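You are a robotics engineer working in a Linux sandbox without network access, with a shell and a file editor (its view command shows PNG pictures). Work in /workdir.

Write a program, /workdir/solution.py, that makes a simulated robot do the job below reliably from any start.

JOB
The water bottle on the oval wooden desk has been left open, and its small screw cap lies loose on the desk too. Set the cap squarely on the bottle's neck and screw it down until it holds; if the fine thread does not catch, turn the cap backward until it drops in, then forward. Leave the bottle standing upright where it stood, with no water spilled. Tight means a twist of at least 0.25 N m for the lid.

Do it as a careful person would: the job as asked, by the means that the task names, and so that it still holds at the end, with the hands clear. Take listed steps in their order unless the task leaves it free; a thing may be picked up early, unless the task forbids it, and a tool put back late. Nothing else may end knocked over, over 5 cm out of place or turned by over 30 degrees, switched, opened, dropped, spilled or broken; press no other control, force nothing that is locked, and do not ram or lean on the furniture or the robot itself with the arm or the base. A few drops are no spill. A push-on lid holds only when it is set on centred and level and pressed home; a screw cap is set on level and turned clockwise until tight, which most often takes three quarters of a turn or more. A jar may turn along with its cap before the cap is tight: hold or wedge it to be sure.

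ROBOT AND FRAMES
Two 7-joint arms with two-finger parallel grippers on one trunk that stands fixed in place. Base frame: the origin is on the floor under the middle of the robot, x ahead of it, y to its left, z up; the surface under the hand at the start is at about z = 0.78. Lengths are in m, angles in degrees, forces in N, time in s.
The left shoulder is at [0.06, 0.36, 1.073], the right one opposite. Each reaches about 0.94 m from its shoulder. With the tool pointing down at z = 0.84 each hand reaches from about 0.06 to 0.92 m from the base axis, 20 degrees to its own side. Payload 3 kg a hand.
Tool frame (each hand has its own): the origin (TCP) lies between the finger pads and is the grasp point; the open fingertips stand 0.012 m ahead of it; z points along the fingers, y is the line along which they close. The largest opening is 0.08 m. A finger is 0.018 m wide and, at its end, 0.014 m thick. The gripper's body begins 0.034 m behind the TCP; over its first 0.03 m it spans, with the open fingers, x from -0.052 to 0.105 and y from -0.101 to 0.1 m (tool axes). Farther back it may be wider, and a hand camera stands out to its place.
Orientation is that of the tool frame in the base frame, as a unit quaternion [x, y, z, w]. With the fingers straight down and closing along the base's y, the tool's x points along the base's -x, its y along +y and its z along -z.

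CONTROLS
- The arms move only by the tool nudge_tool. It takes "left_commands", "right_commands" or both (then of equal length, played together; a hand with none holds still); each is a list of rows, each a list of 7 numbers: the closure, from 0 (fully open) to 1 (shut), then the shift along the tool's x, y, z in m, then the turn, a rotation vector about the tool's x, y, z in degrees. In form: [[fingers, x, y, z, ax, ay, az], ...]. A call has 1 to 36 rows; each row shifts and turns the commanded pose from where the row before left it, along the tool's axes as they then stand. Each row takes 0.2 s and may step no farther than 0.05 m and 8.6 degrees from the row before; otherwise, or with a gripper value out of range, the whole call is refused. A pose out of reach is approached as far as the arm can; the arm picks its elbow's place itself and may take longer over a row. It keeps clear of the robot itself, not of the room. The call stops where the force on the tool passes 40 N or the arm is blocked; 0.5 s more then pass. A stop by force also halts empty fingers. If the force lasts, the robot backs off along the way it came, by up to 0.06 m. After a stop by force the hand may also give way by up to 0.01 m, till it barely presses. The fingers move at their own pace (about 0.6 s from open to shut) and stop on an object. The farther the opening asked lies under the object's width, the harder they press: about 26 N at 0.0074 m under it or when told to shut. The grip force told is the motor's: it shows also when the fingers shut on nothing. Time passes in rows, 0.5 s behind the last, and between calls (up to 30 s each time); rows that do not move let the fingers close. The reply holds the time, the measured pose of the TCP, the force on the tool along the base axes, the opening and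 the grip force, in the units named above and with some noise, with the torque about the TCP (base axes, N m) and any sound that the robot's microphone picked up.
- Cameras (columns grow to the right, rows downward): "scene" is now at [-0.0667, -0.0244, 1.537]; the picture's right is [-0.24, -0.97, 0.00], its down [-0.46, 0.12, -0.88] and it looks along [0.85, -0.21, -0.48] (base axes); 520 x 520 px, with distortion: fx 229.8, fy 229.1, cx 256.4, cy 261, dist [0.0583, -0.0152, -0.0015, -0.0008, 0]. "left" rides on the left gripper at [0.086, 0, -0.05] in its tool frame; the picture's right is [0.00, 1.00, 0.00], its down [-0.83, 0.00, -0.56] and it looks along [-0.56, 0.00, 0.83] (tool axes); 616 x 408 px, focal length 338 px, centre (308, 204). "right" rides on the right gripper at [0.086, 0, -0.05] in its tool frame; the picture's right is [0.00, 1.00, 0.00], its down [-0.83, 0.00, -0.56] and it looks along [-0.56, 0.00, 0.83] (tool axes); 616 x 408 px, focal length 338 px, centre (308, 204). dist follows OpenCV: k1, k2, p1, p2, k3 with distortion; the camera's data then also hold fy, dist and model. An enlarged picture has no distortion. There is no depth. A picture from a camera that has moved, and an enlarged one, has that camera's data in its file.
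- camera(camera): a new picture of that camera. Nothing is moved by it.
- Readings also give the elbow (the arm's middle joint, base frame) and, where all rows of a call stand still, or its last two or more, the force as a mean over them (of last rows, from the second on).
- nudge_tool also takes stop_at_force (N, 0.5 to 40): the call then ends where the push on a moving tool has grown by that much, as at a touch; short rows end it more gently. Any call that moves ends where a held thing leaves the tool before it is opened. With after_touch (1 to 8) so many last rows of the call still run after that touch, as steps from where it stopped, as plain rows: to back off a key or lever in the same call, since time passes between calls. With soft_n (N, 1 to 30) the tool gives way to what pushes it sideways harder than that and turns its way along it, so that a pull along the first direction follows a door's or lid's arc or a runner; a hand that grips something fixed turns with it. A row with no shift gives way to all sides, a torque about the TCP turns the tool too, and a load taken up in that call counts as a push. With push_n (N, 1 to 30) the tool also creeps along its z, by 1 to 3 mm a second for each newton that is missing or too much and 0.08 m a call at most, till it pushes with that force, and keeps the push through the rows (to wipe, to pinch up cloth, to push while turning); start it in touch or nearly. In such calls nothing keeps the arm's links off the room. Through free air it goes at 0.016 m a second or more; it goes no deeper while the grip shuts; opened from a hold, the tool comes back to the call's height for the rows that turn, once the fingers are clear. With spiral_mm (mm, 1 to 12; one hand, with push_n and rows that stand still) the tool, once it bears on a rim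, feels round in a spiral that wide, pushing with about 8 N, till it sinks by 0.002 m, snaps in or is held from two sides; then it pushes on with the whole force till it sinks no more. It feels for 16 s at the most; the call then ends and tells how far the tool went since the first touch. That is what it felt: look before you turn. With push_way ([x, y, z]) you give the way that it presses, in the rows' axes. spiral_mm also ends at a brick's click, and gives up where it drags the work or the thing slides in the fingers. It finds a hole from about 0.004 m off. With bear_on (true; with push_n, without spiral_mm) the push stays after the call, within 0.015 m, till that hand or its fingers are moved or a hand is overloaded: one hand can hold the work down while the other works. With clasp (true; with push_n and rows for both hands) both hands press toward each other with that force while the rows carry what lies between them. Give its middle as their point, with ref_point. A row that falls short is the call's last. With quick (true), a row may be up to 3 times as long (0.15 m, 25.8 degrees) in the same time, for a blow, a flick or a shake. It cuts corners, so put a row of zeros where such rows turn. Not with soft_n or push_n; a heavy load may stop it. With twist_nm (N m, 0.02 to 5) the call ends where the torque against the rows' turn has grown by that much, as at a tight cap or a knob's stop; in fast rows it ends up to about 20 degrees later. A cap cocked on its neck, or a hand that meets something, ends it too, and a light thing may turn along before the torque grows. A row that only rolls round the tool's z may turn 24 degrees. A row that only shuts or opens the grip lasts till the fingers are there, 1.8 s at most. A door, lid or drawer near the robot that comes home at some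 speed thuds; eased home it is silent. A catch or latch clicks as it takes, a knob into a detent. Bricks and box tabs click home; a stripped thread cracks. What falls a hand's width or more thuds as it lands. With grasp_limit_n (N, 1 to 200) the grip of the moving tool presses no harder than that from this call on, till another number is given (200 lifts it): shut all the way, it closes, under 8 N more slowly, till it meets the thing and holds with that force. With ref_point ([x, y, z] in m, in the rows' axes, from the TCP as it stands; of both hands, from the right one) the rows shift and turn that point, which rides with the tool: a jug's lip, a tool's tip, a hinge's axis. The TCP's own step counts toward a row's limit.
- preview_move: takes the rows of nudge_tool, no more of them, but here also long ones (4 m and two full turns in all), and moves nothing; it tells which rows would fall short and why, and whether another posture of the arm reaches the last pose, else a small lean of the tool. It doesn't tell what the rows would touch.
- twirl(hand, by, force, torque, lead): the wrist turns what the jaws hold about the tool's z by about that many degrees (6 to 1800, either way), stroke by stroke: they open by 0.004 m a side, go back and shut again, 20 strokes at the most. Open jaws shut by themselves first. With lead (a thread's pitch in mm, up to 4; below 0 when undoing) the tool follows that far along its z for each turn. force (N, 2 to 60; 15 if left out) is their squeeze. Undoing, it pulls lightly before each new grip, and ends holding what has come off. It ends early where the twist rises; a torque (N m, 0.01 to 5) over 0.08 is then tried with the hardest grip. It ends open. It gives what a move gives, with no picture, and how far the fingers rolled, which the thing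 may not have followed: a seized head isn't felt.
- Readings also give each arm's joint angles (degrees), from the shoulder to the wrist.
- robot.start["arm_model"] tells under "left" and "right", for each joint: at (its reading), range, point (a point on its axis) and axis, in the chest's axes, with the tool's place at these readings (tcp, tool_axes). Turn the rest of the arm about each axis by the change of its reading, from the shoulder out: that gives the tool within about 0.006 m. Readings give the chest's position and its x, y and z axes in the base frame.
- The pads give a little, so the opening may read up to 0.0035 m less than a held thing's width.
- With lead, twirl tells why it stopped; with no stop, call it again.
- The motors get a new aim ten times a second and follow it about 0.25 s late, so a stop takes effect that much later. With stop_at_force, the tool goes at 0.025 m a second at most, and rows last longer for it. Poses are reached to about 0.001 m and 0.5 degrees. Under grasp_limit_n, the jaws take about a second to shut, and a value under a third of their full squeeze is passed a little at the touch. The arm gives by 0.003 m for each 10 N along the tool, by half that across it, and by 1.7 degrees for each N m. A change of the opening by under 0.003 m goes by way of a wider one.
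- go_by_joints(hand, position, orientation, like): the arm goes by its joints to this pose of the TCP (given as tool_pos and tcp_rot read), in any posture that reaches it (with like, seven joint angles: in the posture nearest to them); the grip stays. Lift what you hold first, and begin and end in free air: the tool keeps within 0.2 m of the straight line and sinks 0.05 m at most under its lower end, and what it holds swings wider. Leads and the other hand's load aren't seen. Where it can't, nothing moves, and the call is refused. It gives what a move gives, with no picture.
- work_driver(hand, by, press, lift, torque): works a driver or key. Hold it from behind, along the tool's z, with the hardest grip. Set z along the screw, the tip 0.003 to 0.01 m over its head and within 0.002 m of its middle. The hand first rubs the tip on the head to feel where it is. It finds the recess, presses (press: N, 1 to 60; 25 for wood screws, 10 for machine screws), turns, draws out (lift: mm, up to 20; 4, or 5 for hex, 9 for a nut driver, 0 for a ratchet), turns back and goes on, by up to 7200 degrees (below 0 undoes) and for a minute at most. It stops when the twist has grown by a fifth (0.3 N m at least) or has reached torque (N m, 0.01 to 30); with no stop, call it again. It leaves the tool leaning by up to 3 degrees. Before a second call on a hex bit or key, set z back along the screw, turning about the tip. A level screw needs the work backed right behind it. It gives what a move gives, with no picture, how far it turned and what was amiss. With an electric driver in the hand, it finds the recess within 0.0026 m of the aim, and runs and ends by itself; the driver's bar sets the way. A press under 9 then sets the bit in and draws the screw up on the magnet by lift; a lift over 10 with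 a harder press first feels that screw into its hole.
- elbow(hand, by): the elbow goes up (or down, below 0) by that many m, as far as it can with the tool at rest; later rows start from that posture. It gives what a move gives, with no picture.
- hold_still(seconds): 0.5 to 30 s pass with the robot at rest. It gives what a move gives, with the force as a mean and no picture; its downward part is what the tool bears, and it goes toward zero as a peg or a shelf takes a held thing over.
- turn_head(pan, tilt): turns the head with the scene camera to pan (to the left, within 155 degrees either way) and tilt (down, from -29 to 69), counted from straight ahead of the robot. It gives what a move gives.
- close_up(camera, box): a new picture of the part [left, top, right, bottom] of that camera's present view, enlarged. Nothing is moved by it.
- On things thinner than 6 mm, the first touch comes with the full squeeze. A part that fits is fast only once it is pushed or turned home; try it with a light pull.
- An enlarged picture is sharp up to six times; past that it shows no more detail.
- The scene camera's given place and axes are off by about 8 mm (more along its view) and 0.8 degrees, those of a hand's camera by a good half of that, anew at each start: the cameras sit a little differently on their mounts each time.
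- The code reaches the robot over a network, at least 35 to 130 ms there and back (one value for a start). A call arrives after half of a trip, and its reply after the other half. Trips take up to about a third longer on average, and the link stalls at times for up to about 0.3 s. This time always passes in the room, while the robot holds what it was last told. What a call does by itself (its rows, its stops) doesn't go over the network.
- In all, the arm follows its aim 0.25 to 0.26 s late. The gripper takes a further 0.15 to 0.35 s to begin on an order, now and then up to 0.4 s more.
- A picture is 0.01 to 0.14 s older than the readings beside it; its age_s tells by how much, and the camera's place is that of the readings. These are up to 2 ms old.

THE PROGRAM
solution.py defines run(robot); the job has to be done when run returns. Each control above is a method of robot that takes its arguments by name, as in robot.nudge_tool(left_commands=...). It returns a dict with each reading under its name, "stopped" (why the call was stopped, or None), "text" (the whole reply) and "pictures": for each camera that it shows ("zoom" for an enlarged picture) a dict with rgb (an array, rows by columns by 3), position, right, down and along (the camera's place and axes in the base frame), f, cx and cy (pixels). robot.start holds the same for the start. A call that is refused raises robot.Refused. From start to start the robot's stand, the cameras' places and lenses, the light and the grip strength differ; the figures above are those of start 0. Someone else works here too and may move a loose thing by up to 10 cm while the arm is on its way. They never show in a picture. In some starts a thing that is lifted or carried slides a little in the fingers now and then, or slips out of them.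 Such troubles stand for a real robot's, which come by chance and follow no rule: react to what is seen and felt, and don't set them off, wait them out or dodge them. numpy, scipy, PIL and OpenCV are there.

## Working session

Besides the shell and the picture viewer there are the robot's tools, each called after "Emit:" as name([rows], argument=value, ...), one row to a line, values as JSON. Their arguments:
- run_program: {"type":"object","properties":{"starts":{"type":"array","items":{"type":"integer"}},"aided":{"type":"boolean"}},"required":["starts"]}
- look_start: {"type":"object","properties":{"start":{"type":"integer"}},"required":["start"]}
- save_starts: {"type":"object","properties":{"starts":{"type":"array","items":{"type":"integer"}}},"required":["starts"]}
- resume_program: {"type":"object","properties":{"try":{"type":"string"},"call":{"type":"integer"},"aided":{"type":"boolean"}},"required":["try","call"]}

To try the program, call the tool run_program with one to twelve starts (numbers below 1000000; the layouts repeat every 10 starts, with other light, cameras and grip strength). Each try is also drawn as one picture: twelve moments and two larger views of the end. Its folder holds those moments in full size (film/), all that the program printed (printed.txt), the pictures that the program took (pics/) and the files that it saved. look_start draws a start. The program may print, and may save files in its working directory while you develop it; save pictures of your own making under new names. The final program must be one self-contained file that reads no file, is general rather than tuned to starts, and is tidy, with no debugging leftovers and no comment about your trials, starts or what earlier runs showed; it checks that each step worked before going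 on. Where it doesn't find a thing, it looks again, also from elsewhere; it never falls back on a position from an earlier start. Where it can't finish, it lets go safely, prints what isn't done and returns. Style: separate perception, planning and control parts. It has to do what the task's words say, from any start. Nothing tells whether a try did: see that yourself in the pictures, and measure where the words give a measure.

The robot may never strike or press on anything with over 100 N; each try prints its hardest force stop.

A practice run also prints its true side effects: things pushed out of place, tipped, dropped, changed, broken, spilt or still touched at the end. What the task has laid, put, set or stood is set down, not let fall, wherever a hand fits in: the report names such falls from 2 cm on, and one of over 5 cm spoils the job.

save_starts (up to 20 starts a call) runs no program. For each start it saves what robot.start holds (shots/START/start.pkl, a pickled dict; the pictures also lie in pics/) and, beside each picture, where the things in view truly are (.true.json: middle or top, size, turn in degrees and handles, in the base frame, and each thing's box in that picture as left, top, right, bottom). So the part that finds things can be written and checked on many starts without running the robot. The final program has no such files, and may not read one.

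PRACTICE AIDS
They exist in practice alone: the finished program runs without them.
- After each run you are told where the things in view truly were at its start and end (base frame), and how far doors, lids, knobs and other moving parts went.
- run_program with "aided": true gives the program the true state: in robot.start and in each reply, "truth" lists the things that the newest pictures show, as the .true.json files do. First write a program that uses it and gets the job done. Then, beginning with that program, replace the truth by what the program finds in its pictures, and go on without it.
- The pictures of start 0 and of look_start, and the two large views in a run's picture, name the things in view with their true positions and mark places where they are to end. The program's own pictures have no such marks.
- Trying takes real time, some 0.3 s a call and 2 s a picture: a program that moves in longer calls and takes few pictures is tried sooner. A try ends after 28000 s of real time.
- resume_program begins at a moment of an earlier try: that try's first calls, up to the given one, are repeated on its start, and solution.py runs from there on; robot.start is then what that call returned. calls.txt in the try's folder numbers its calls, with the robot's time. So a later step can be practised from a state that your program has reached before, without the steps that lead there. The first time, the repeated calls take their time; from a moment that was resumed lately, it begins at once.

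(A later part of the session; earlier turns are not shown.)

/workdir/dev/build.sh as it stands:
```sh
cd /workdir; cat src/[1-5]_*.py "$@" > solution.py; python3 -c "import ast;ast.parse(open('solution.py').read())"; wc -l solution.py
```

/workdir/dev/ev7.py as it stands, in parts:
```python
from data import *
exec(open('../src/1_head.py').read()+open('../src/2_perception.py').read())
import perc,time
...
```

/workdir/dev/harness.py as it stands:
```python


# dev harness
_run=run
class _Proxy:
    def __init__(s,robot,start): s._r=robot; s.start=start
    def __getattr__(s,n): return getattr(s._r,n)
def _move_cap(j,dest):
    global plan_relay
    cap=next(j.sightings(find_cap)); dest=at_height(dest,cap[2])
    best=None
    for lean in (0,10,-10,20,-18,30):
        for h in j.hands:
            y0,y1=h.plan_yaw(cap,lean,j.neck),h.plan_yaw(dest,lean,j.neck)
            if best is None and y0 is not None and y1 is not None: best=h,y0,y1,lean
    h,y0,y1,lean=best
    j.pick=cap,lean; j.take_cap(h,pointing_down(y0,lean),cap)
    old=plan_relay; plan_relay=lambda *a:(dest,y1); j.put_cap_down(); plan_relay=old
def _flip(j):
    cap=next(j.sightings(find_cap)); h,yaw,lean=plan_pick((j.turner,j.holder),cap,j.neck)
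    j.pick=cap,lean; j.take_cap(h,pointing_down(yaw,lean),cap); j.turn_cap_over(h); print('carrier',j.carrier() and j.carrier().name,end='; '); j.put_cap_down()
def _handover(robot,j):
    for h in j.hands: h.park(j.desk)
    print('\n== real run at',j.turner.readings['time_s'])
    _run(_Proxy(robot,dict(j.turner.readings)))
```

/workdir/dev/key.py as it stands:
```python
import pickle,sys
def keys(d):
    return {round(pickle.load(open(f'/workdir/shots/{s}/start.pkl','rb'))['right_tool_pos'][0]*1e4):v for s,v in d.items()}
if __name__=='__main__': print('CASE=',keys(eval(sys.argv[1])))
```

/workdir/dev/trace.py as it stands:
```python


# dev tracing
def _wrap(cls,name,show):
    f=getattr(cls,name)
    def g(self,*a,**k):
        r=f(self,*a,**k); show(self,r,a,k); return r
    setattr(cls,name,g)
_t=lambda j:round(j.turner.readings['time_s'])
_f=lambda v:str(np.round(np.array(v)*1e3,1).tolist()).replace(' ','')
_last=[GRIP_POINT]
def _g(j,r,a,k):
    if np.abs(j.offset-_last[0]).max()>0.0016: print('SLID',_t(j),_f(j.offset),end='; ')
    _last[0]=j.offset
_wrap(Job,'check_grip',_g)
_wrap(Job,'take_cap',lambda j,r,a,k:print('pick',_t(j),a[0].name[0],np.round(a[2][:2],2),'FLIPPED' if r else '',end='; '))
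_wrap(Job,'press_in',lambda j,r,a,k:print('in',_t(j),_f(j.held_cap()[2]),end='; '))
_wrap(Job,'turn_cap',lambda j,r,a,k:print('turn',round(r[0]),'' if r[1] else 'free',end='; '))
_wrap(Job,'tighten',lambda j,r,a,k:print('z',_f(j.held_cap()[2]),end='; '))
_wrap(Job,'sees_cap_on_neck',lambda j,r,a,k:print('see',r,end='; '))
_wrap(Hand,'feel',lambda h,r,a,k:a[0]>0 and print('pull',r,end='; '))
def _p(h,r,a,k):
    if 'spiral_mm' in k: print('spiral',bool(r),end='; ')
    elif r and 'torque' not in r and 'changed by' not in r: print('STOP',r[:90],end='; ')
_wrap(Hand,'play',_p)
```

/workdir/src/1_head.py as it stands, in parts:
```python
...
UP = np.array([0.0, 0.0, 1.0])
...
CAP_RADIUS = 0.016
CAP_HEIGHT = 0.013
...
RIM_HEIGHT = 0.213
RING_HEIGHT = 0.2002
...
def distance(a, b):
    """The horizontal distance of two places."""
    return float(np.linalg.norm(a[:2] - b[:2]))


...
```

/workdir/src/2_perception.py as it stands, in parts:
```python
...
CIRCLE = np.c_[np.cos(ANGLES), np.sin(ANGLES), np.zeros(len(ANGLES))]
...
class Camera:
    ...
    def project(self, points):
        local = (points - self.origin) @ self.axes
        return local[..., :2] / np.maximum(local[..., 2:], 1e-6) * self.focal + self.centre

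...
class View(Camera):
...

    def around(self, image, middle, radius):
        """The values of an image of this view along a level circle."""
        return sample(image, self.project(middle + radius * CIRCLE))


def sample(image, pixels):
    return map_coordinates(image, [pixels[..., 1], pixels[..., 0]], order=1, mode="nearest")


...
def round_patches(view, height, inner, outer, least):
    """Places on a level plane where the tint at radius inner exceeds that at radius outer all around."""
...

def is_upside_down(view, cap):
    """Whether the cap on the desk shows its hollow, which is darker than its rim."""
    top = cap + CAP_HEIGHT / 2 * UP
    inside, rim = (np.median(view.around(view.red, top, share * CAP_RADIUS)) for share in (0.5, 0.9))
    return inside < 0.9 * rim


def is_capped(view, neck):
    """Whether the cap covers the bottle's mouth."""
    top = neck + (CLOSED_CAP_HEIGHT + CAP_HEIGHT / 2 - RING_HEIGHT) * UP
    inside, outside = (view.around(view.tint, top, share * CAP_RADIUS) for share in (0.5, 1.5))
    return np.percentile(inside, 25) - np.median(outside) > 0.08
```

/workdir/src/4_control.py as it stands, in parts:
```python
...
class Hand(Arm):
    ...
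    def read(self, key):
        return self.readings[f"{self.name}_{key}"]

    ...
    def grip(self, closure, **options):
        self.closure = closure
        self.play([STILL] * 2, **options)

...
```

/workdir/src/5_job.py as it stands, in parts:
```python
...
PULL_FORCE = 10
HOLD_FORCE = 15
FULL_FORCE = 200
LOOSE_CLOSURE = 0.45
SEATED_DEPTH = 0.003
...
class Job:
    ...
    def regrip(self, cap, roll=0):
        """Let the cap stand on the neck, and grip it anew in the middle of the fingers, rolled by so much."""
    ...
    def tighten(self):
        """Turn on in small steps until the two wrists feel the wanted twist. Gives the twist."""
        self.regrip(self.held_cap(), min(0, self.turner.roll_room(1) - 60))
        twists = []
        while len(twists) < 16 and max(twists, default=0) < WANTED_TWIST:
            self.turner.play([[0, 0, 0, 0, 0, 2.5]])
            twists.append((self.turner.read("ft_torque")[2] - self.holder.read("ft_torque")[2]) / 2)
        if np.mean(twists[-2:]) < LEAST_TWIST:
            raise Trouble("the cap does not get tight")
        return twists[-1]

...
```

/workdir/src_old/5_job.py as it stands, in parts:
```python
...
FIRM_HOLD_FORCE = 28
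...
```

Emit:
run_program(starts=[46,49,65,67,68,71,72,74,75,77,78,81])

```text
start 46: the program ran to its end; ended at 115 s after 68 calls; force stops 0; side effects: none; picture: runs/039_start46/film.png
truly, at the start (base frame, m): water bottle middle [0.71, -0.05, 0.886], turned 0.0 degrees; lid middle [0.68, 0.1, 0.786], turned 0.0 degrees
truly, at the end (base frame, m): water bottle middle [0.708, -0.052, 0.886], turned -12.0 degrees; lid middle [0.708, -0.052, 0.99], turned -60.0 degrees; desk drawer middle [0.695, -0.191, 0.661], slid to 0.0 (shut 0.0, open 0.3)
truly, parts that move: desk drawer slides from 0 (shut) to 300 (open) mm: 0 at the start, 0 to 0 on the way, 0 at the end; laptop lid turns from 0 (shut) to 125 (open) degrees: -0 at the start, -0 to -0 on the way, -0 at the end
pick 36 r [0.68 0.1 ] ; in 69 993.2; turn 3 ; turn 254 ; z 987.9; see True; Done: the cap is screwed down with 0.42 N m, and the bottle stands in its place.

start 49: the program ran to its end; ended at 105 s after 63 calls; force stops 0; side effects: none; picture: runs/039_start49/film.png
truly, at the start (base frame, m): water bottle middle [0.71, -0.05, 0.886], turned 0.0 degrees
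truly, at the end (base frame, m): water bottle middle [0.71, -0.05, 0.886], turned -1.0 degrees; lid middle [0.71, -0.05, 0.99], turned -43.0 degrees; desk drawer middle [0.695, -0.191, 0.661], slid to 0.0 (shut 0.0, open 0.3)
truly, parts that move: desk drawer slides from 0 (shut) to 300 (open) mm: 0 at the start, 0 to 0 on the way, 0 at the end; laptop lid turns from 0 (shut) to 125 (open) degrees: -0 at the start, -0 to -0 on the way, -0 at the end
pick 35 r [0.68 0.1 ] ; SLID 58 [-1.6,0.0,10.6]; in 66 996.4; turn 9 ; turn 254 ; z 988.3; see True; Done: the cap is screwed down with 0.39 N m, and the bottle stands in its place.

start 65: the program ran to its end; ended at 110 s after 65 calls; force stops 0; side effects: none; picture: runs/039_start65/film.png
truly, at the start (base frame, m): water bottle middle [0.71, -0.1, 0.886], turned 0.0 degrees; lid middle [0.68, 0.05, 0.786], turned 0.0 degrees
truly, at the end (base frame, m): water bottle middle [0.71, -0.099, 0.886], turned -6.0 degrees; lid middle [0.71, -0.099, 0.99], turned -55.0 degrees; desk drawer middle [0.695, -0.241, 0.661], slid to 0.0 (shut 0.0, open 0.3)
truly, parts that move: desk drawer slides from 0 (shut) to 300 (open) mm: 0 at the start, 0 to 0 on the way, 0 at the end; laptop lid turns from 0 (shut) to 125 (open) degrees: -0 at the start, -0 to -0 on the way, -0 at the end
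pick 37 r [0.68 0.05] ; in 69 993.1; turn 4 ; turn 254 ; z 987.8; see True; Done: the cap is screwed down with 0.39 N m, and the bottle stands in its place.

start 67: the program ran to its end; ended at 111 s after 64 calls; force stops 0; side effects: none; picture: runs/039_start67/film.png
truly, at the start (base frame, m): water bottle middle [0.76, -0.1, 0.886], turned 0.0 degrees
truly, at the end (base frame, m): water bottle middle [0.76, -0.099, 0.886], turned -1.0 degrees; lid middle [0.76, -0.099, 0.99], turned -50.0 degrees; desk drawer middle [0.745, -0.241, 0.661], slid to 0.0 (shut 0.0, open 0.3)
truly, parts that move: desk drawer slides from 0 (shut) to 300 (open) mm: 0 at the start, 0 to 0 on the way, 0 at the end; laptop lid turns from 0 (shut) to 125 (open) degrees: -0 at the start, -0 to -0 on the way, -0 at the end
pick 37 r [0.73 0.05] ; spiral True; in 72 993.4; turn 3 ; turn 255 ; z 988.4; see True; Done: the cap is screwed down with 0.41 N m, and the bottle stands in its place.

start 68: the program ran to its end; ended at 107 s after 62 calls; force stops 0; side effects: none; picture: runs/039_start68/film.png
truly, at the start (base frame, m): water bottle middle [0.71, -0.1, 0.886], turned 0.0 degrees; lid middle [0.68, 0.05, 0.786], turned 0.0 degrees
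truly, at the end (base frame, m): water bottle middle [0.711, -0.1, 0.886], turned 0.0 degrees; lid middle [0.711, -0.1, 0.99], turned -50.0 degrees; desk drawer middle [0.695, -0.241, 0.661], slid to 0.0 (shut 0.0, open 0.3)
truly, parts that move: desk drawer slides from 0 (shut) to 300 (open) mm: 0 at the start, 0 to 0 on the way, 0 at the end; laptop lid turns from 0 (shut) to 125 (open) degrees: -0 at the start, -0 to -0 on the way, -0 at the end
pick 37 r [0.68 0.05] ; in 69 993.4; turn 3 ; turn 256 ; z 988.4; see True; Done: the cap is screwed down with 0.40 N m, and the bottle stands in its place.

start 71: the program ran to its end; ended at 119 s after 70 calls; force stops 0; side effects: none; picture: runs/039_start71/film.png
truly, at the start (base frame, m): water bottle middle [0.76, -0.1, 0.886], turned 0.0 degrees
truly, at the end (base frame, m): water bottle middle [0.759, -0.098, 0.886], turned -13.0 degrees; lid middle [0.759, -0.098, 0.99], turned -62.0 degrees; desk drawer middle [0.745, -0.241, 0.661], slid to 0.0 (shut 0.0, open 0.3)
truly, parts that move: desk drawer slides from 0 (shut) to 300 (open) mm: 0 at the start, 0 to 0 on the way, 0 at the end; laptop lid turns from 0 (shut) to 125 (open) degrees: -0 at the start, -0 to -0 on the way, -0 at the end
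pick 38 r [0.73 0.05] ; spiral True; in 74 993.0; turn 4 ; turn 254 ; z 988.2; see True; Done: the cap is screwed down with 0.38 N m, and the bottle stands in its place.

start 72: the program ran to its end; ended at 110 s after 63 calls; force stops 0; side effects: none; picture: runs/039_start72/film.png
truly, at the start (base frame, m): water bottle middle [0.71, -0.1, 0.886], turned 0.0 degrees; lid middle [0.68, 0.05, 0.786], turned 0.0 degrees
truly, at the end (base frame, m): water bottle middle [0.71, -0.1, 0.886], turned 0.0 degrees; lid middle [0.71, -0.1, 0.99], turned -50.0 degrees; desk drawer middle [0.695, -0.241, 0.661], slid to 0.0 (shut 0.0, open 0.3)
truly, parts that move: desk drawer slides from 0 (shut) to 300 (open) mm: 0 at the start, 0 to 0 on the way, 0 at the end; laptop lid turns from 0 (shut) to 125 (open) degrees: -0 at the start, -0 to -0 on the way, -0 at the end
pick 37 r [0.68 0.05] ; in 70 992.7; turn 4 ; turn 254 ; z 988.4; see True; Done: the cap is screwed down with 0.40 N m, and the bottle stands in its place.

start 74: the program ran to its end; ended at 115 s after 67 calls; force stops 0; side effects: none; picture: runs/039_start74/film.png
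truly, at the start (base frame, m): water bottle middle [0.76, -0.1, 0.886], turned 0.0 degrees
truly, at the end (base frame, m): water bottle middle [0.76, -0.099, 0.886], turned -4.0 degrees; lid middle [0.76, -0.099, 0.99], turned -56.0 degrees; desk drawer middle [0.745, -0.241, 0.661], slid to 0.0 (shut 0.0, open 0.3)
truly, parts that move: desk drawer slides from 0 (shut) to 300 (open) mm: 0 at the start, 0 to 0 on the way, 0 at the end; laptop lid turns from 0 (shut) to 125 (open) degrees: -0 at the start, -0 to -0 on the way, -0 at the end
pick 37 r [0.73 0.05] ; spiral True; in 74 993.6; turn 3 ; turn 254 ; z 988.5; see True; Done: the cap is screwed down with 0.41 N m, and the bottle stands in its place.

start 75: the program ran to its end; ended at 124 s after 64 calls; force stops 0; side effects: none; picture: runs/039_start75/film.png
truly, at the start (base frame, m): water bottle middle [0.71, -0.1, 0.886], turned 0.0 degrees; lid middle [0.68, 0.05, 0.786], turned 0.0 degrees
truly, at the end (base frame, m): water bottle middle [0.709, -0.1, 0.886], turned 2.0 degrees; lid middle [0.709, -0.1, 0.99], turned -45.0 degrees; desk drawer middle [0.695, -0.241, 0.661], slid to 0.0 (shut 0.0, open 0.3)
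truly, parts that move: desk drawer slides from 0 (shut) to 300 (open) mm: 0 at the start, 0 to 0 on the way, 0 at the end; laptop lid turns from 0 (shut) to 125 (open) degrees: -0 at the start, -0 to -0 on the way, -0 at the end
pick 36 r [0.68 0.05] ; spiral False; in 84 993.6; turn 4 ; turn 254 ; z 988.3; see True; Done: the cap is screwed down with 0.39 N m, and the bottle stands in its place.

start 77: the program ran to its end; ended at 112 s after 62 calls; force stops 0; side effects: none; picture: runs/039_start77/film.png
truly, at the start (base frame, m): water bottle middle [0.76, -0.1, 0.886], turned 0.0 degrees; lid middle [0.73, 0.05, 0.786], turned 0.0 degrees
truly, at the end (base frame, m): water bottle middle [0.76, -0.1, 0.886], turned 1.0 degrees; lid middle [0.76, -0.1, 0.99], turned -47.0 degrees; desk drawer middle [0.745, -0.241, 0.661], slid to 0.0 (shut 0.0, open 0.3)
truly, parts that move: desk drawer slides from 0 (shut) to 300 (open) mm: 0 at the start, 0 to 0 on the way, 0 at the end; laptop lid turns from 0 (shut) to 125 (open) degrees: -0 at the start, -0 to -0 on the way, -0 at the end
pick 38 r [0.73 0.05] ; in 71 992.9; turn 3 ; turn 253 ; z 987.8; see True; Done: the cap is screwed down with 0.43 N m, and the bottle stands in its place.

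start 78: the program ran to its end; ended at 109 s after 62 calls; force stops 0; side effects: none; picture: runs/039_start78/film.png
truly, at the start (base frame, m): water bottle middle [0.71, -0.1, 0.886], turned 0.0 degrees; lid middle [0.68, 0.05, 0.786], turned 0.0 degrees
truly, at the end (base frame, m): water bottle middle [0.711, -0.099, 0.886], turned -1.0 degrees; lid middle [0.711, -0.099, 0.99], turned -49.0 degrees; desk drawer middle [0.695, -0.241, 0.661], slid to 0.0 (shut 0.0, open 0.3)
truly, parts that move: desk drawer slides from 0 (shut) to 300 (open) mm: 0 at the start, 0 to 0 on the way, 0 at the end; laptop lid turns from 0 (shut) to 125 (open) degrees: -0 at the start, -0 to -0 on the way, -0 at the end
pick 36 r [0.68 0.05] ; in 70 993.2; turn 3 ; turn 254 ; z 989.6; see True; Done: the cap is screwed down with 0.39 N m, and the bottle stands in its place.

start 81: the program ran to its end; ended at 109 s after 64 calls; force stops 0; side effects: none; picture: runs/039_start81/film.png
truly, at the start (base frame, m): water bottle middle [0.76, -0.1, 0.886], turned 0.0 degrees
truly, at the end (base frame, m): water bottle middle [0.761, -0.1, 0.886], turned -5.0 degrees; lid middle [0.761, -0.1, 0.99], turned -54.0 degrees; desk drawer middle [0.745, -0.241, 0.661], slid to 0.0 (shut 0.0, open 0.3)
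truly, parts that move: desk drawer slides from 0 (shut) to 300 (open) mm: 0 at the start, 0 to 0 on the way, 0 at the end; laptop lid turns from 0 (shut) to 125 (open) degrees: -0 at the start, -0 to -0 on the way, -0 at the end
pick 37 r [0.73 0.05] ; in 69 993.4; turn 3 ; turn 254 ; z 988.7; see True; Done: the cap is screwed down with 0.41 N m, and the bottle stands in its place.
```

```bash
cd /workdir && python3 - <<'E'
def sub(f,a,b):
    s=open(f).read(); assert s.count(a)==1,(f,a,s.count(a)); open(f,'w').write(s.replace(a,b))
def cut(f,a,b,new):
    s=open(f).read(); i=s.index(a); j=len(s) if b is None else s.index(b,i); open(f,'w').write(s[:i]+new+s[j:])
J='src/5_job.py'
sub(J,'HOLD_FORCE = 15\n','HOLD_FORCE = 15\nFIRM_HOLD_FORCE = 28\n')
sub(J,'''Gives the twist."""
        self.regrip(''','''Gives the twist."""
        self.holder.grip(1, grasp_limit_n=FIRM_HOLD_FORCE)
        self.regrip(''')
P='src/2_perception.py'
sub(P,'''
    def around(self, image, middle, radius):
        """The values of an image of this view along a level circle."""
        return sample(image, self.project(middle + radius * CIRCLE))
''','')
cut(P,'def is_upside_down',None,'''def is_upside_down(view, cap):
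    """Whether the cap on the desk shows its hollow, which is darker than its rim."""
    top = cap + CAP_HEIGHT / 2 * UP
    inside, rim = (sample(view.red, view.project(top + share * CAP_RADIUS * CIRCLE)) for share in (0.5, 0.9))
    return np.median(inside) < 0.9 * np.median(rim)


def is_capped(view, neck):
    """Whether the bottle stands at about that place with the cap over its mouth."""
    places = round_patches(view, neck[2] + RIM_HEIGHT - RING_HEIGHT, 0.009, 0.03, least=0.07)
    return any(distance(place, neck) < 0.02 for place in places)


''')
E
python3 dev/key.py "{13:'flip',14:'flip',15:'flip',0:'mirror',4:'low',12:'end',3:'held',16:'at(0.79,0.12)',7:'at(0.80,0.0)',17:'at(0.85,0.03)',5:'at(0.66,-0.02)',2:'moving'}" > dev/case.py; sh dev/build.sh dev/trace.py dev/harness.py dev/hB.py dev/case.py
```

```text
1013 solution.py
```

Emit:
run_program(starts=[13,14,15,0,4,12,3,16,7,17,5,2])

```text
start 13: the program ran to its end; ended at 316 s after 139 calls; force stops 0; side effects: none; picture: runs/040_start13/film.png
truly, at the start (base frame, m): water bottle middle [0.71, -0.05, 0.886], turned 0.0 degrees
truly, at the end (base frame, m): water bottle middle [0.71, -0.051, 0.886], turned 1.0 degrees; lid middle [0.71, -0.051, 0.99], turned -25.0 degrees; desk drawer middle [0.695, -0.191, 0.661], slid to 0.0 (shut 0.0, open 0.3)
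truly, parts that move: desk drawer slides from 0 (shut) to 300 (open) mm: 0 at the start, 0 to 0 on the way, 0 at the end; laptop lid turns from 0 (shut) to 125 (open) degrees: -0 at the start, -0 to -0 on the way, -0 at the end
case flip
pick 38 r [0.68 0.1 ] ; carrier left; 
== real run at 107.7
pick 143 r [0.68 0.1 ] FLIPPED; pick 244 r [0.68 0.1 ] ; in 275 996.4; turn 8 ; turn 254 ; z 989.1; see True; Done: the cap is screwed down with 0.40 N m, and the bottle stands in its place.

start 14: the program ran to its end; ended at 317 s after 140 calls; force stops 0; side effects: none; picture: runs/040_start14/film.png
truly, at the start (base frame, m): water bottle middle [0.76, -0.1, 0.886], turned 0.0 degrees
truly, at the end (base frame, m): water bottle middle [0.758, -0.1, 0.886], turned 0.0 degrees; lid middle [0.758, -0.1, 0.99], turned -35.0 degrees; desk drawer middle [0.745, -0.241, 0.661], slid to 0.0 (shut 0.0, open 0.3)
truly, parts that move: desk drawer slides from 0 (shut) to 300 (open) mm: 0 at the start, 0 to 0 on the way, 0 at the end; laptop lid turns from 0 (shut) to 125 (open) degrees: -0 at the start, -0 to -0 on the way, -0 at the end
case flip
pick 38 r [0.73 0.05] ; carrier left; 
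== real run at 107.6
pick 143 r [0.71 0.04] FLIPPED; pick 243 r [0.71 0.04] ; in 276 993.4; turn 4 ; turn 254 ; z 989.6; see True; Done: the cap is screwed down with 0.41 N m, and the bottle stands in its place.

start 15: the program ran to its end; ended at 408 s after 197 calls; force stops 0; side effects: none; picture: runs/040_start15/film.png
truly, at the start (base frame, m): water bottle middle [0.71, -0.1, 0.886], turned 0.0 degrees; lid middle [0.68, 0.05, 0.786], turned 0.0 degrees
truly, at the end (base frame, m): water bottle middle [0.71, -0.1, 0.886], turned 0.0 degrees; lid middle [0.691, 0.135, 0.786], turned -9.0 degrees
truly, parts that move: desk drawer slides from 0 (shut) to 300 (open) mm: 0 at the start, 0 to 0 on the way, 0 at the end
case flip
pick 38 r [0.68 0.05] ; carrier left; STOP stopped in row 8 (left hand): the held thing left the tool; the commanded pose is now the ; harness the left hand was stopped (stopped in row 8 (left hand): the

== real run at 93.4
Trouble: the cap is not where it was.
see False; Trouble: the cap is not where it was.
see False; Trouble: the cap is not where it was.
see False; Trouble: the cap is not where it was.
see False; Trouble: the cap is not where it was.
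see False; Trouble: the cap is not where it was.
see False; Trouble: the cap is not where it was.
see False; Trouble: the cap is not where it was.
Not done: the cap is not screwed tight on the bottle.

start 0: the program ran to its end; ended at 534 s after 266 calls; force stops 0; side effects: none; picture: runs/040_start0/film.png
truly, at the start (base frame, m): water bottle middle [0.71, -0.05, 0.886], turned 0.0 degrees
truly, at the end (base frame, m): water bottle middle [0.698, -0.066, 0.886], turned 27.0 degrees; lid middle [0.698, -0.066, 0.99], turned 44.0 degrees; desk drawer middle [0.695, -0.191, 0.661], slid to 0.0 (shut 0.0, open 0.3); laptop lid middle [1.006, -0.343, 0.795], turned to -0.0 degrees (shut 0.0, open 125.0); laptop middle [1.006, -0.343, 0.786], turned 0.0 degrees; laptop charger cord middle [1.048, -0.245, 0.795]
truly, parts that move: desk drawer slides from 0 (shut) to 300 (open) mm: 0 at the start, 0 to 0 on the way, 0 at the end; laptop lid turns from 0 (shut) to 125 (open) degrees: -0 at the start, -0 to -0 on the way, -0 at the end
case mirror
pick 44 l [0.68 0.1 ] ; Trouble: the bottle is not where it was.
pull False; pick 132 l [0.68 0.1 ] ; SLID 144 [-2.7,0.0,11.9]; Trouble: the bottle is not where it was.
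pull False; pick 220 l [0.68 0.1 ] ; SLID 222 [-0.5,0.0,10.3]; Trouble: the bottle is not where it was.
pull False; pick 299 l [0.68 0.1 ] ; SLID 314 [-2.0,0.0,11.8]; Trouble: the bottle is not where it was.
pull False; pick 459 l [0.68 0.1 ] ; SLID 481 [-1.9,0.0,10.1]; in 490 992.8; turn 4 ; turn 253 ; z 987.3; see True; Done: the cap is screwed down with 0.42 N m, and the bottle stands in its place.

start 4: the program ran to its end; ended at 135 s after 85 calls; force stops 0; side effects: none; picture: runs/040_start4/film.png
truly, at the start (base frame, m): water bottle middle [0.76, -0.1, 0.886], turned 0.0 degrees
truly, at the end (base frame, m): water bottle middle [0.759, -0.101, 0.886], turned -1.0 degrees; lid middle [0.759, -0.101, 0.99], turned -43.0 degrees; desk drawer middle [0.745, -0.241, 0.661], slid to 0.0 (shut 0.0, open 0.3)
truly, parts that move: desk drawer slides from 0 (shut) to 300 (open) mm: 0 at the start, 0 to 0 on the way, 0 at the end; laptop lid turns from 0 (shut) to 125 (open) degrees: -0 at the start, -0 to -0 on the way, -0 at the end
case low
pick 38 r [0.73 0.05] ; DROP at [759.5,-100.7,1019.2]; Trouble: the cap is not in the fingers.
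see True; SLID 87 [2.0,-0.0,5.9]; in 90 993.4; turn 4 ; turn 254 ; z 989.3; see True; Done: the cap is screwed down with 0.45 N m, and the bottle stands in its place.

start 12: the program ran to its end; ended at 160 s after 97 calls; force stops 0; side effects: none; picture: runs/040_start12/film.png
truly, at the start (base frame, m): water bottle middle [0.71, -0.1, 0.886], turned 0.0 degrees
truly, at the end (base frame, m): water bottle middle [0.712, -0.1, 0.886], turned 0.0 degrees; lid middle [0.712, -0.1, 0.99], turned -49.0 degrees; desk drawer middle [0.695, -0.241, 0.661], slid to 0.0 (shut 0.0, open 0.3)
truly, parts that move: desk drawer slides from 0 (shut) to 300 (open) mm: 0 at the start, 0 to 0 on the way, 0 at the end; laptop lid turns from 0 (shut) to 125 (open) degrees: -0 at the start, -0 to -0 on the way, -0 at the end
case end
pick 37 r [0.68 0.05] ; spiral True; in 72 993.4; turn 3 ; turn 254 ; z 988.3; see True; Trouble: test.
see True; SLID 138 [1.6,-0.0,11.6]; in 141 990.3; turn 0 ; turn 2 ; z 990.2; see True; Done: the cap is screwed down with 0.47 N m, and the bottle stands in its place.

start 3: the program ran to its end; ended at 252 s after 126 calls; force stops 0; side effects: none; picture: runs/040_start3/film.png
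truly, at the start (base frame, m): water bottle middle [0.71, -0.05, 0.886], turned 0.0 degrees; lid middle [0.68, 0.1, 0.786], turned 0.0 degrees
truly, at the end (base frame, m): water bottle middle [0.71, -0.049, 0.886], turned 1.0 degrees; lid middle [0.71, -0.049, 0.99], turned -149.0 degrees; desk drawer middle [0.695, -0.191, 0.661], slid to 0.0 (shut 0.0, open 0.3)
truly, parts that move: desk drawer slides from 0 (shut) to 300 (open) mm: 0 at the start, 0 to 0 on the way, 0 at the end; laptop lid turns from 0 (shut) to 125 (open) degrees: -0 at the start, -0 to -0 on the way, -0 at the end
case held
pick 50 r [0.68 0.1 ] ; DROP at [708.5,-51.7,1041.6]; Trouble: the cap is not in the fingers.
see True; Trouble: the cap does not sit squarely in the fingers.
pull False; pick 169 r [0.67 0.1 ] ; SLID 193 [-3.1,0.0,10.7]; spiral True; in 210 992.0; turn 3 ; turn 253 ; z 986.7; see True; Done: the cap is screwed down with 0.40 N m, and the bottle stands in its place.

start 16: the program ran to its end; ended at 439 s after 215 calls; force stops 0; side effects: none; picture: runs/040_start16/film.png
truly, at the start (base frame, m): water bottle middle [0.71, -0.05, 0.886], turned 0.0 degrees; lid middle [0.68, 0.1, 0.786], turned 0.0 degrees
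truly, at the end (base frame, m): water bottle middle [0.71, -0.05, 0.886], turned 0.0 degrees; lid middle [0.789, 0.119, 0.786], turned -35.0 degrees
truly, parts that move: desk drawer slides from 0 (shut) to 300 (open) mm: 0 at the start, 0 to 0 on the way, 0 at the end
case at(0.79,0.12)
pick 41 l [0.68 0.1 ] ; 
== real run at 64.4
Trouble: the cap is not where it was.
see False; Trouble: the cap is not where it was.
see False; Trouble: the cap is not where it was.
see False; Trouble: the cap is not where it was.
see False; Trouble: the cap is not where it was.
see False; Trouble: the cap is not where it was.
see False; Trouble: the cap is not where it was.
see False; Trouble: the cap is not where it was.
Not done: the cap is not screwed tight on the bottle.

start 7: the program ran to its end; ended at 377 s after 185 calls; force stops 0; side effects: none; picture: runs/040_start7/film.png
truly, at the start (base frame, m): water bottle middle [0.76, -0.1, 0.886], turned 0.0 degrees; lid middle [0.73, 0.05, 0.786], turned 0.0 degrees
truly, at the end (base frame, m): water bottle middle [0.76, -0.1, 0.886], turned 0.0 degrees; lid middle [0.708, 0.04, 0.786], turned 10.0 degrees
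truly, parts that move: desk drawer slides from 0 (shut) to 300 (open) mm: 0 at the start, 0 to 0 on the way, 0 at the end
case at(0.80,0.0)
pick 42 l [0.73 0.05] ; 
== real run at 65.0
Trouble: the cap is not where it was.
see False; Trouble: the cap is not where it was.
see False; Trouble: the cap is not where it was.
see False; Trouble: the cap is not where it was.
see False; Trouble: the cap is not where it was.
see False; pick 309 l [0.8 0. ] ; Trouble: the right hand fell short of its place.
see False; Trouble: the right hand fell short of its place.
see False; Trouble: the right hand fell short of its place.
Not done: the cap is not screwed tight on the bottle.

start 17: the program ran to its end; ended at 241 s after 116 calls; force stops 0; side effects: none; picture: runs/040_start17/film.png
truly, at the start (base frame, m): water bottle middle [0.76, -0.1, 0.886], turned 0.0 degrees
truly, at the end (base frame, m): water bottle middle [0.763, -0.099, 0.886], turned 0.0 degrees; lid middle [0.763, -0.099, 0.99], turned -42.0 degrees; desk drawer middle [0.745, -0.241, 0.661], slid to 0.0 (shut 0.0, open 0.3)
truly, parts that move: desk drawer slides from 0 (shut) to 300 (open) mm: 0 at the start, 0 to 0 on the way, 0 at the end; laptop lid turns from 0 (shut) to 125 (open) degrees: -0 at the start, -0 to -0 on the way, -0 at the end
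case at(0.85,0.03)
pick 42 l [0.73 0.05] ; 
== real run at 67.4
pick 109 l [0.85 0.03] ; pick 163 r [0.7  0.04] ; spiral True; in 200 993.6; turn 3 ; turn 255 ; z 989.4; see True; Done: the cap is screwed down with 0.44 N m, and the bottle stands in its place.

start 5: the program ran to its end; ended at 216 s after 110 calls; force stops 0; side effects: none; picture: runs/040_start5/film.png
truly, at the start (base frame, m): water bottle middle [0.71, -0.1, 0.886], turned 0.0 degrees; lid middle [0.68, 0.05, 0.786], turned 0.0 degrees
truly, at the end (base frame, m): water bottle middle [0.709, -0.1, 0.886], turned 0.0 degrees; lid middle [0.709, -0.1, 0.99], turned -40.0 degrees; desk drawer middle [0.695, -0.241, 0.661], slid to 0.0 (shut 0.0, open 0.3)
truly, parts that move: desk drawer slides from 0 (shut) to 300 (open) mm: 0 at the start, 0 to 0 on the way, 0 at the end; laptop lid turns from 0 (shut) to 125 (open) degrees: -0 at the start, -0 to -0 on the way, -0 at the end
case at(0.66,-0.02)
pick 39 r [0.68 0.05] ; 
== real run at 61.1
pick 95 r [ 0.66 -0.02] ; pick 144 r [0.64 0.04] ; in 175 993.3; turn 3 ; turn 255 ; z 988.7; see True; Done: the cap is screwed down with 0.40 N m, and the bottle stands in its place.

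start 2: the program ran to its end; ended at 213 s after 115 calls; force stops 0; side effects: none; picture: runs/040_start2/film.png
truly, at the start (base frame, m): water bottle middle [0.71, -0.1, 0.886], turned 0.0 degrees; lid middle [0.68, 0.05, 0.786], turned 0.0 degrees
truly, at the end (base frame, m): water bottle middle [0.711, -0.1, 0.886], turned 0.0 degrees; lid middle [0.711, -0.1, 0.99], turned -59.0 degrees; desk drawer middle [0.695, -0.241, 0.661], slid to 0.0 (shut 0.0, open 0.3)
truly, parts that move: desk drawer slides from 0 (shut) to 300 (open) mm: 0 at the start, 0 to 0 on the way, 0 at the end; laptop lid turns from 0 (shut) to 125 (open) degrees: -0 at the start, -0 to -0 on the way, -0 at the end
case moving
pick 39 r [0.68 0.05] ; Trouble: the cap is not in the fingers.
see False; pick 88 r [ 0.66 -0.02] ; pick 136 r [0.63 0.03] ; spiral True; in 173 993.4; turn 4 ; turn 253 ; z 989.1; see True; Done: the cap is screwed down with 0.40 N m, and the bottle stands in its place.
```

```bash
cd /workdir; cat src/1_head.py src/2_perception.py
```

```text
"""Screw the loose cap onto the open water bottle.

One hand picks the cap up, sets it on the neck and turns it tight, while the other holds the bottle.
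Perception turns pictures into places, planning turns places into poses, control moves the hands,
and the job strings the steps together and checks each of them.
Lengths are in m, angles in degrees, forces in N and twists in N m.
"""
import cv2
import numpy as np
from scipy.ndimage import gaussian_filter1d, map_coordinates
from scipy.optimize import least_squares
from scipy.spatial.transform import Rotation

UP = np.array([0.0, 0.0, 1.0])
DESK_GUESS = 0.78

# The cap and the bottle. Heights count from the desk; an outline lists rims as (radius, height over the middle).
CAP_RADIUS = 0.016
CAP_HEIGHT = 0.013
CAP_OUTLINE = ((0.0157, -0.0061), (0.0142, 0.0061))
BOTTLE_RADIUS = 0.032
RIM_HEIGHT = 0.213
RING_HEIGHT = 0.2002
RING_RADIUS = 0.0155
RING_HALF_WIDTH = 0.002
CLOSED_CAP_HEIGHT = 0.210

# The hand, in the tool frame.
FULL_OPENING = 0.08
FINGERTIP = 0.0124
PAD_CORNER = np.array([0.0088, 0.0097, 0.0096])
GRIP_POINT = np.array([0.0, 0.0, 0.0085])
CAMERA_PLACE = np.array([0.0862, 0.0, -0.0505])
CAMERA_AXES = Rotation.from_euler("YZ", [-34.2, 90], degrees=True).as_matrix()
MOUNT_SPREAD = np.array([0.003, 0.003, 0.006, 0.006, 0.006, 0.006])


class Trouble(Exception):
    """A step did not work."""


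def distance(a, b):
    """The horizontal distance of two places."""
    return float(np.linalg.norm(a[:2] - b[:2]))


def at_height(place, height):
    return np.array([place[0], place[1], height])


# ---------------------------------------------------------------- perception

ANGLES = np.linspace(0, 2 * np.pi, 144, endpoint=False)
CIRCLE = np.c_[np.cos(ANGLES), np.sin(ANGLES), np.zeros(len(ANGLES))]
NORMALS = CIRCLE[::2, :2]


class Camera:
    """A hand camera as it stood for one picture, corrected by the error of its mount (shift, turn)."""

    def __init__(self, picture, mount):
        given = Rotation.from_matrix(np.c_[picture["right"], picture["down"], picture["along"]]).as_matrix()
        self.tool_axes = given @ CAMERA_AXES.T
        self.tool_place = picture["position"] - self.tool_axes @ CAMERA_PLACE
        self.origin = picture["position"] + given @ mount[:3]
        self.axes = given @ Rotation.from_rotvec(mount[3:]).as_matrix()
        self.focal = picture["f"]
        self.centre = np.array([picture["cx"], picture["cy"]]) - 0.5
        self.size = np.array(picture["rgb"].shape[1::-1])

    def project(self, points):
        local = (points - self.origin) @ self.axes
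        return local[..., :2] / np.maximum(local[..., 2:], 1e-6) * self.focal + self.centre

    def shows(self, pixels, margin=2):
        return np.all((pixels >= margin) & (pixels <= self.size - 1 - margin), axis=-1)

    def from_tool(self, points):
        return self.tool_place + points @ self.tool_axes.T


class View(Camera):
    """A picture with its camera. The yellow cap and the yellow ring under the thread have a high tint."""

    def __init__(self, picture, mount):
        super().__init__(picture, mount)
        rgb = cv2.GaussianBlur(picture["rgb"].astype(np.float32), (0, 0), 0.8)
        self.red = rgb[..., 0] + 6
        self.tint = (rgb[..., 1] - rgb[..., 2]) / self.red


def sample(image, pixels):
    return map_coordinates(image, [pixels[..., 1], pixels[..., 0]], order=1, mode="nearest")


def find_edges(image, pixels, normals, reach):
    """Where the image falls most steeply along each normal, within reach of its pixel, and how steeply."""
    steps = np.arange(-reach, reach + 0.01, 0.25)
    line = pixels[:, None] + steps[None, :, None] * normals[:, None]
    across = (normals[:, ::-1] * [1, -1])[:, None]
    profile = np.mean([sample(image, line + k * across) for k in (-1, 0, 1)], axis=0)
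    fall = -4 * gaussian_filter1d(profile, 2.5, axis=1, order=1, mode="nearest")
    return pixels + steps[fall.argmax(axis=1), None] * normals, fall.max(axis=1)


def pad_edges(camera):
    """Pixels along two edges of each open finger pad, with their outward normals."""
    shares = np.linspace(0, 1, 10)[:, None]
    pixels, normals = [], []
    for side in (-1, 1):
        corner = (PAD_CORNER + [0, FULL_OPENING / 2, 0]) * [1, side, 1]
        inward, back = np.array([0, -side, 0]), np.array([0, 0, -1])
        for way, length, other in ((inward, 0.005, back), (back, 0.014, inward)):
            line = camera.project(camera.from_tool(corner + way * (0.0015 + length * shares)))
            along = line[-1] - line[0]
            normal = np.array([along[1], -along[0]]) / np.linalg.norm(along)
            into_pad = camera.project(camera.from_tool(corner + 0.003 * other)) - line[0]
            pixels.append(line)
            normals.append(np.tile(-np.sign(normal @ into_pad) * normal, (len(shares), 1)))
    return np.vstack(pixels), np.vstack(normals)


def calibrate_mount(picture):
    """The error of a camera's mount, from where it sees its own open fingers; None if they are not clear."""
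    dark = -np.log(cv2.GaussianBlur(picture["rgb"][..., 0].astype(np.float32), (0, 0), 0.8) + 40)
    mount = np.zeros(6)
    pixels, normals = pad_edges(Camera(picture, mount))
    shifts = np.stack(np.meshgrid(np.arange(-50, 51), np.arange(-40, 41)), axis=-1).reshape(-1, 1, 2)
    edges = []
    for pad in np.split(np.arange(len(pixels)), 2):
        moved = pixels[pad] + shifts
        contrast = sample(dark, moved - 2.5 * normals[pad]) - sample(dark, moved + 2.5 * normals[pad])
        weaker_edge = np.minimum(*[edge.mean(axis=1) for edge in np.split(contrast, 2, axis=1)])
        edges.append(moved[weaker_edge.argmax()])
    edges = np.vstack(edges)

    def misfit(mount):
        model, normal = pad_edges(Camera(picture, mount))
        return np.sum((model - edges) * normal, axis=1)

    for reach in (4, 3, None):
        mount = least_squares(lambda m: np.r_[misfit(m), 2 * m / MOUNT_SPREAD], mount,
                              loss="soft_l1", x_scale=MOUNT_SPREAD).x
        if reach:
            edges, _ = find_edges(dark, *pad_edges(Camera(picture, mount)), reach)
    sound = np.mean(np.abs(misfit(mount)) < 1.2) > 0.8 and np.all(np.abs(mount) < 4.5 * MOUNT_SPREAD)
    return mount if sound else None


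def outline(camera, rims, middle, axes=np.eye(3)):
    """The silhouette of a round thing: its outermost pixel along each of the NORMALS."""
    points = np.vstack([middle + (CIRCLE * radius + UP * height) @ axes.T for radius, height in rims])
    pixels = camera.project(points)
    return pixels[(pixels @ NORMALS.T).argmax(axis=0)]


def fit_outline(view, model, guess, spread, reaches=(8, 4, 3), use=None):
    """Fit model(parameters) to the edges of the tint. Gives the parameters and the share of the outline found."""
    guess, spread = np.asarray(guess, float), np.asarray(spread, float)
    use = np.ones(len(NORMALS), bool) if use is None else use
    params = guess

    def misfit(params):
        return np.sum((model(params) - edges) * NORMALS, axis=1)[good]

    for reach in reaches:
        pixels = model(params)
        edges, steepness = find_edges(view.tint, pixels, NORMALS, reach)
        good = use & (steepness > 0.012) & view.shows(pixels)
        if good.sum() < 8:
            return params, 0.0
        if reach == reaches[-1]:
            # Blur shifts the edges of a colour ratio toward the darker side, but not those of a colour difference.
            level = np.median(sample(view.tint, edges[good]))
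            edges, _ = find_edges((view.tint - level) * view.red, pixels, NORMALS, reach)
        params = least_squares(lambda p: np.r_[misfit(p), (p - guess) / spread], params,
                               loss="soft_l1", f_scale=0.7, x_scale=spread).x
    return params, np.sum(np.abs(misfit(params)) < 1.8) / use.sum()


def round_patches(view, height, inner, outer, least):
    """Places on a level plane where the tint at radius inner exceeds that at radius outer all around."""
    cell = 0.002
    steps = np.arange(-0.6, 0.6, cell)
    grid = np.dstack(np.meshgrid(view.origin[0] + steps, view.origin[1] + steps, [height]))
    pixels = view.project(grid)
    plane = cv2.GaussianBlur(sample(view.tint, pixels), (0, 0), 0.7)

    def shifted(offset):
        return cv2.warpAffine(plane, np.c_[np.eye(2), -offset / cell], plane.shape)

    contrasts = np.sort([shifted(inner * way) - shifted(outer * way) for way in NORMALS[::6]], axis=0)
    response = contrasts[1:6].mean(axis=0) * view.shows(pixels, margin=8)
    places = []
    while len(places) < 5 and response.max() > least:
        places.append(grid[np.unravel_index(response.argmax(), response.shape)])
        response[np.linalg.norm(grid - places[-1], axis=-1) < 0.02] = 0
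    return places


def capture_reaches(view, place):
    """Edge search ranges in pixels, the first wide enough for a guess that is 4 mm off."""
    first = 0.004 * view.focal / np.linalg.norm(place - view.origin)
    return max(first, 5), max(first / 2, 4), 3


def is_yellow(view, middle, radius, use=slice(None)):
    """Whether a level circle is bright and of a higher tint than what lies around it."""
    on, around = (outline(view, ((r, 0),), middle)[use] for r in (radius, radius + 0.012))
    bright = np.median(sample(view.red, on)) > 0.65 * np.median(view.red)
    return bright and np.median(sample(view.tint, on) - sample(view.tint, around)) > 0.055


def find_cap(view, desk):
    """The middle of the cap where it lies on the desk, or None."""
    height = desk + CAP_HEIGHT / 2

    def model(p):
        return outline(view, np.array(CAP_OUTLINE) * p[2], at_height(p, height))

    for place in round_patches(view, height, 0.012, 0.026, least=0.09):
        params, share = fit_outline(view, model, [*place[:2], 1], [0.02, 0.02, 0.1], capture_reaches(view, place))
        middle = at_height(params, height)
        if share > 0.55 and 0.87 < params[2] < 1.15 and is_yellow(view, middle, 0.8 * CAP_RADIUS):
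            return middle
    return None


def find_neck(view, desk):
    """The middle of the ring on the bottle's neck, or None. Only its near half shows undistorted."""
    height = desk + RING_HEIGHT
    in_fingers = view.project(view.from_tool(GRIP_POINT))

    def model(p):
        return outline(view, ((p[2], -RING_HALF_WIDTH), (p[2], RING_HALF_WIDTH)), at_height(p, height))

    best, best_share = None, 0.65
    for place in round_patches(view, height, 0.014, 0.023, least=0.02):
        pixel = view.project(place)
        if np.linalg.norm(pixel - in_fingers) < 0.17 * view.focal:
            continue
        down = view.project(place - 0.01 * UP) - pixel
        near_half = NORMALS @ down > -0.2 * np.linalg.norm(down)
        params, share = fit_outline(view, model, [*place[:2], RING_RADIUS], [0.02, 0.02, 0.002],
                                    capture_reaches(view, place), near_half)
        middle = at_height(params, height)
        if share > best_share and 0.92 < params[2] / RING_RADIUS < 1.2:
            if is_yellow(view, middle, 0.97 * RING_RADIUS, near_half):
                best, best_share = middle, share
    return best


def find_held_cap(view, guess):
    """The middle of the cap in the tool frame and its tilt in the fingers, or None."""
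    def model(p):
        axes = view.tool_axes @ Rotation.from_euler("y", 180 + p[3], degrees=True).as_matrix()
        return outline(view, CAP_OUTLINE, view.from_tool(p[:3]), axes)

    fits = [fit_outline(view, model, [*guess, 0], [0.004, 0.001, 0.004, 8], reaches)
            for reaches in ((5, 4, 3), (14, 8, 4, 3), (28, 14, 8, 4, 3))]
    params, share = max(fits, key=lambda fit: fit[1])
    return (params[:3], params[3]) if share > 0.6 else None


def is_upside_down(view, cap):
    """Whether the cap on the desk shows its hollow, which is darker than its rim."""
    top = cap + CAP_HEIGHT / 2 * UP
    inside, rim = (sample(view.red, view.project(top + share * CAP_RADIUS * CIRCLE)) for share in (0.5, 0.9))
    return np.median(inside) < 0.9 * np.median(rim)


def is_capped(view, neck):
    """Whether the bottle stands at about that place with the cap over its mouth."""
    places = round_patches(view, neck[2] + RIM_HEIGHT - RING_HEIGHT, 0.009, 0.03, least=0.07)
    return any(distance(place, neck) < 0.02 for place in places)
```

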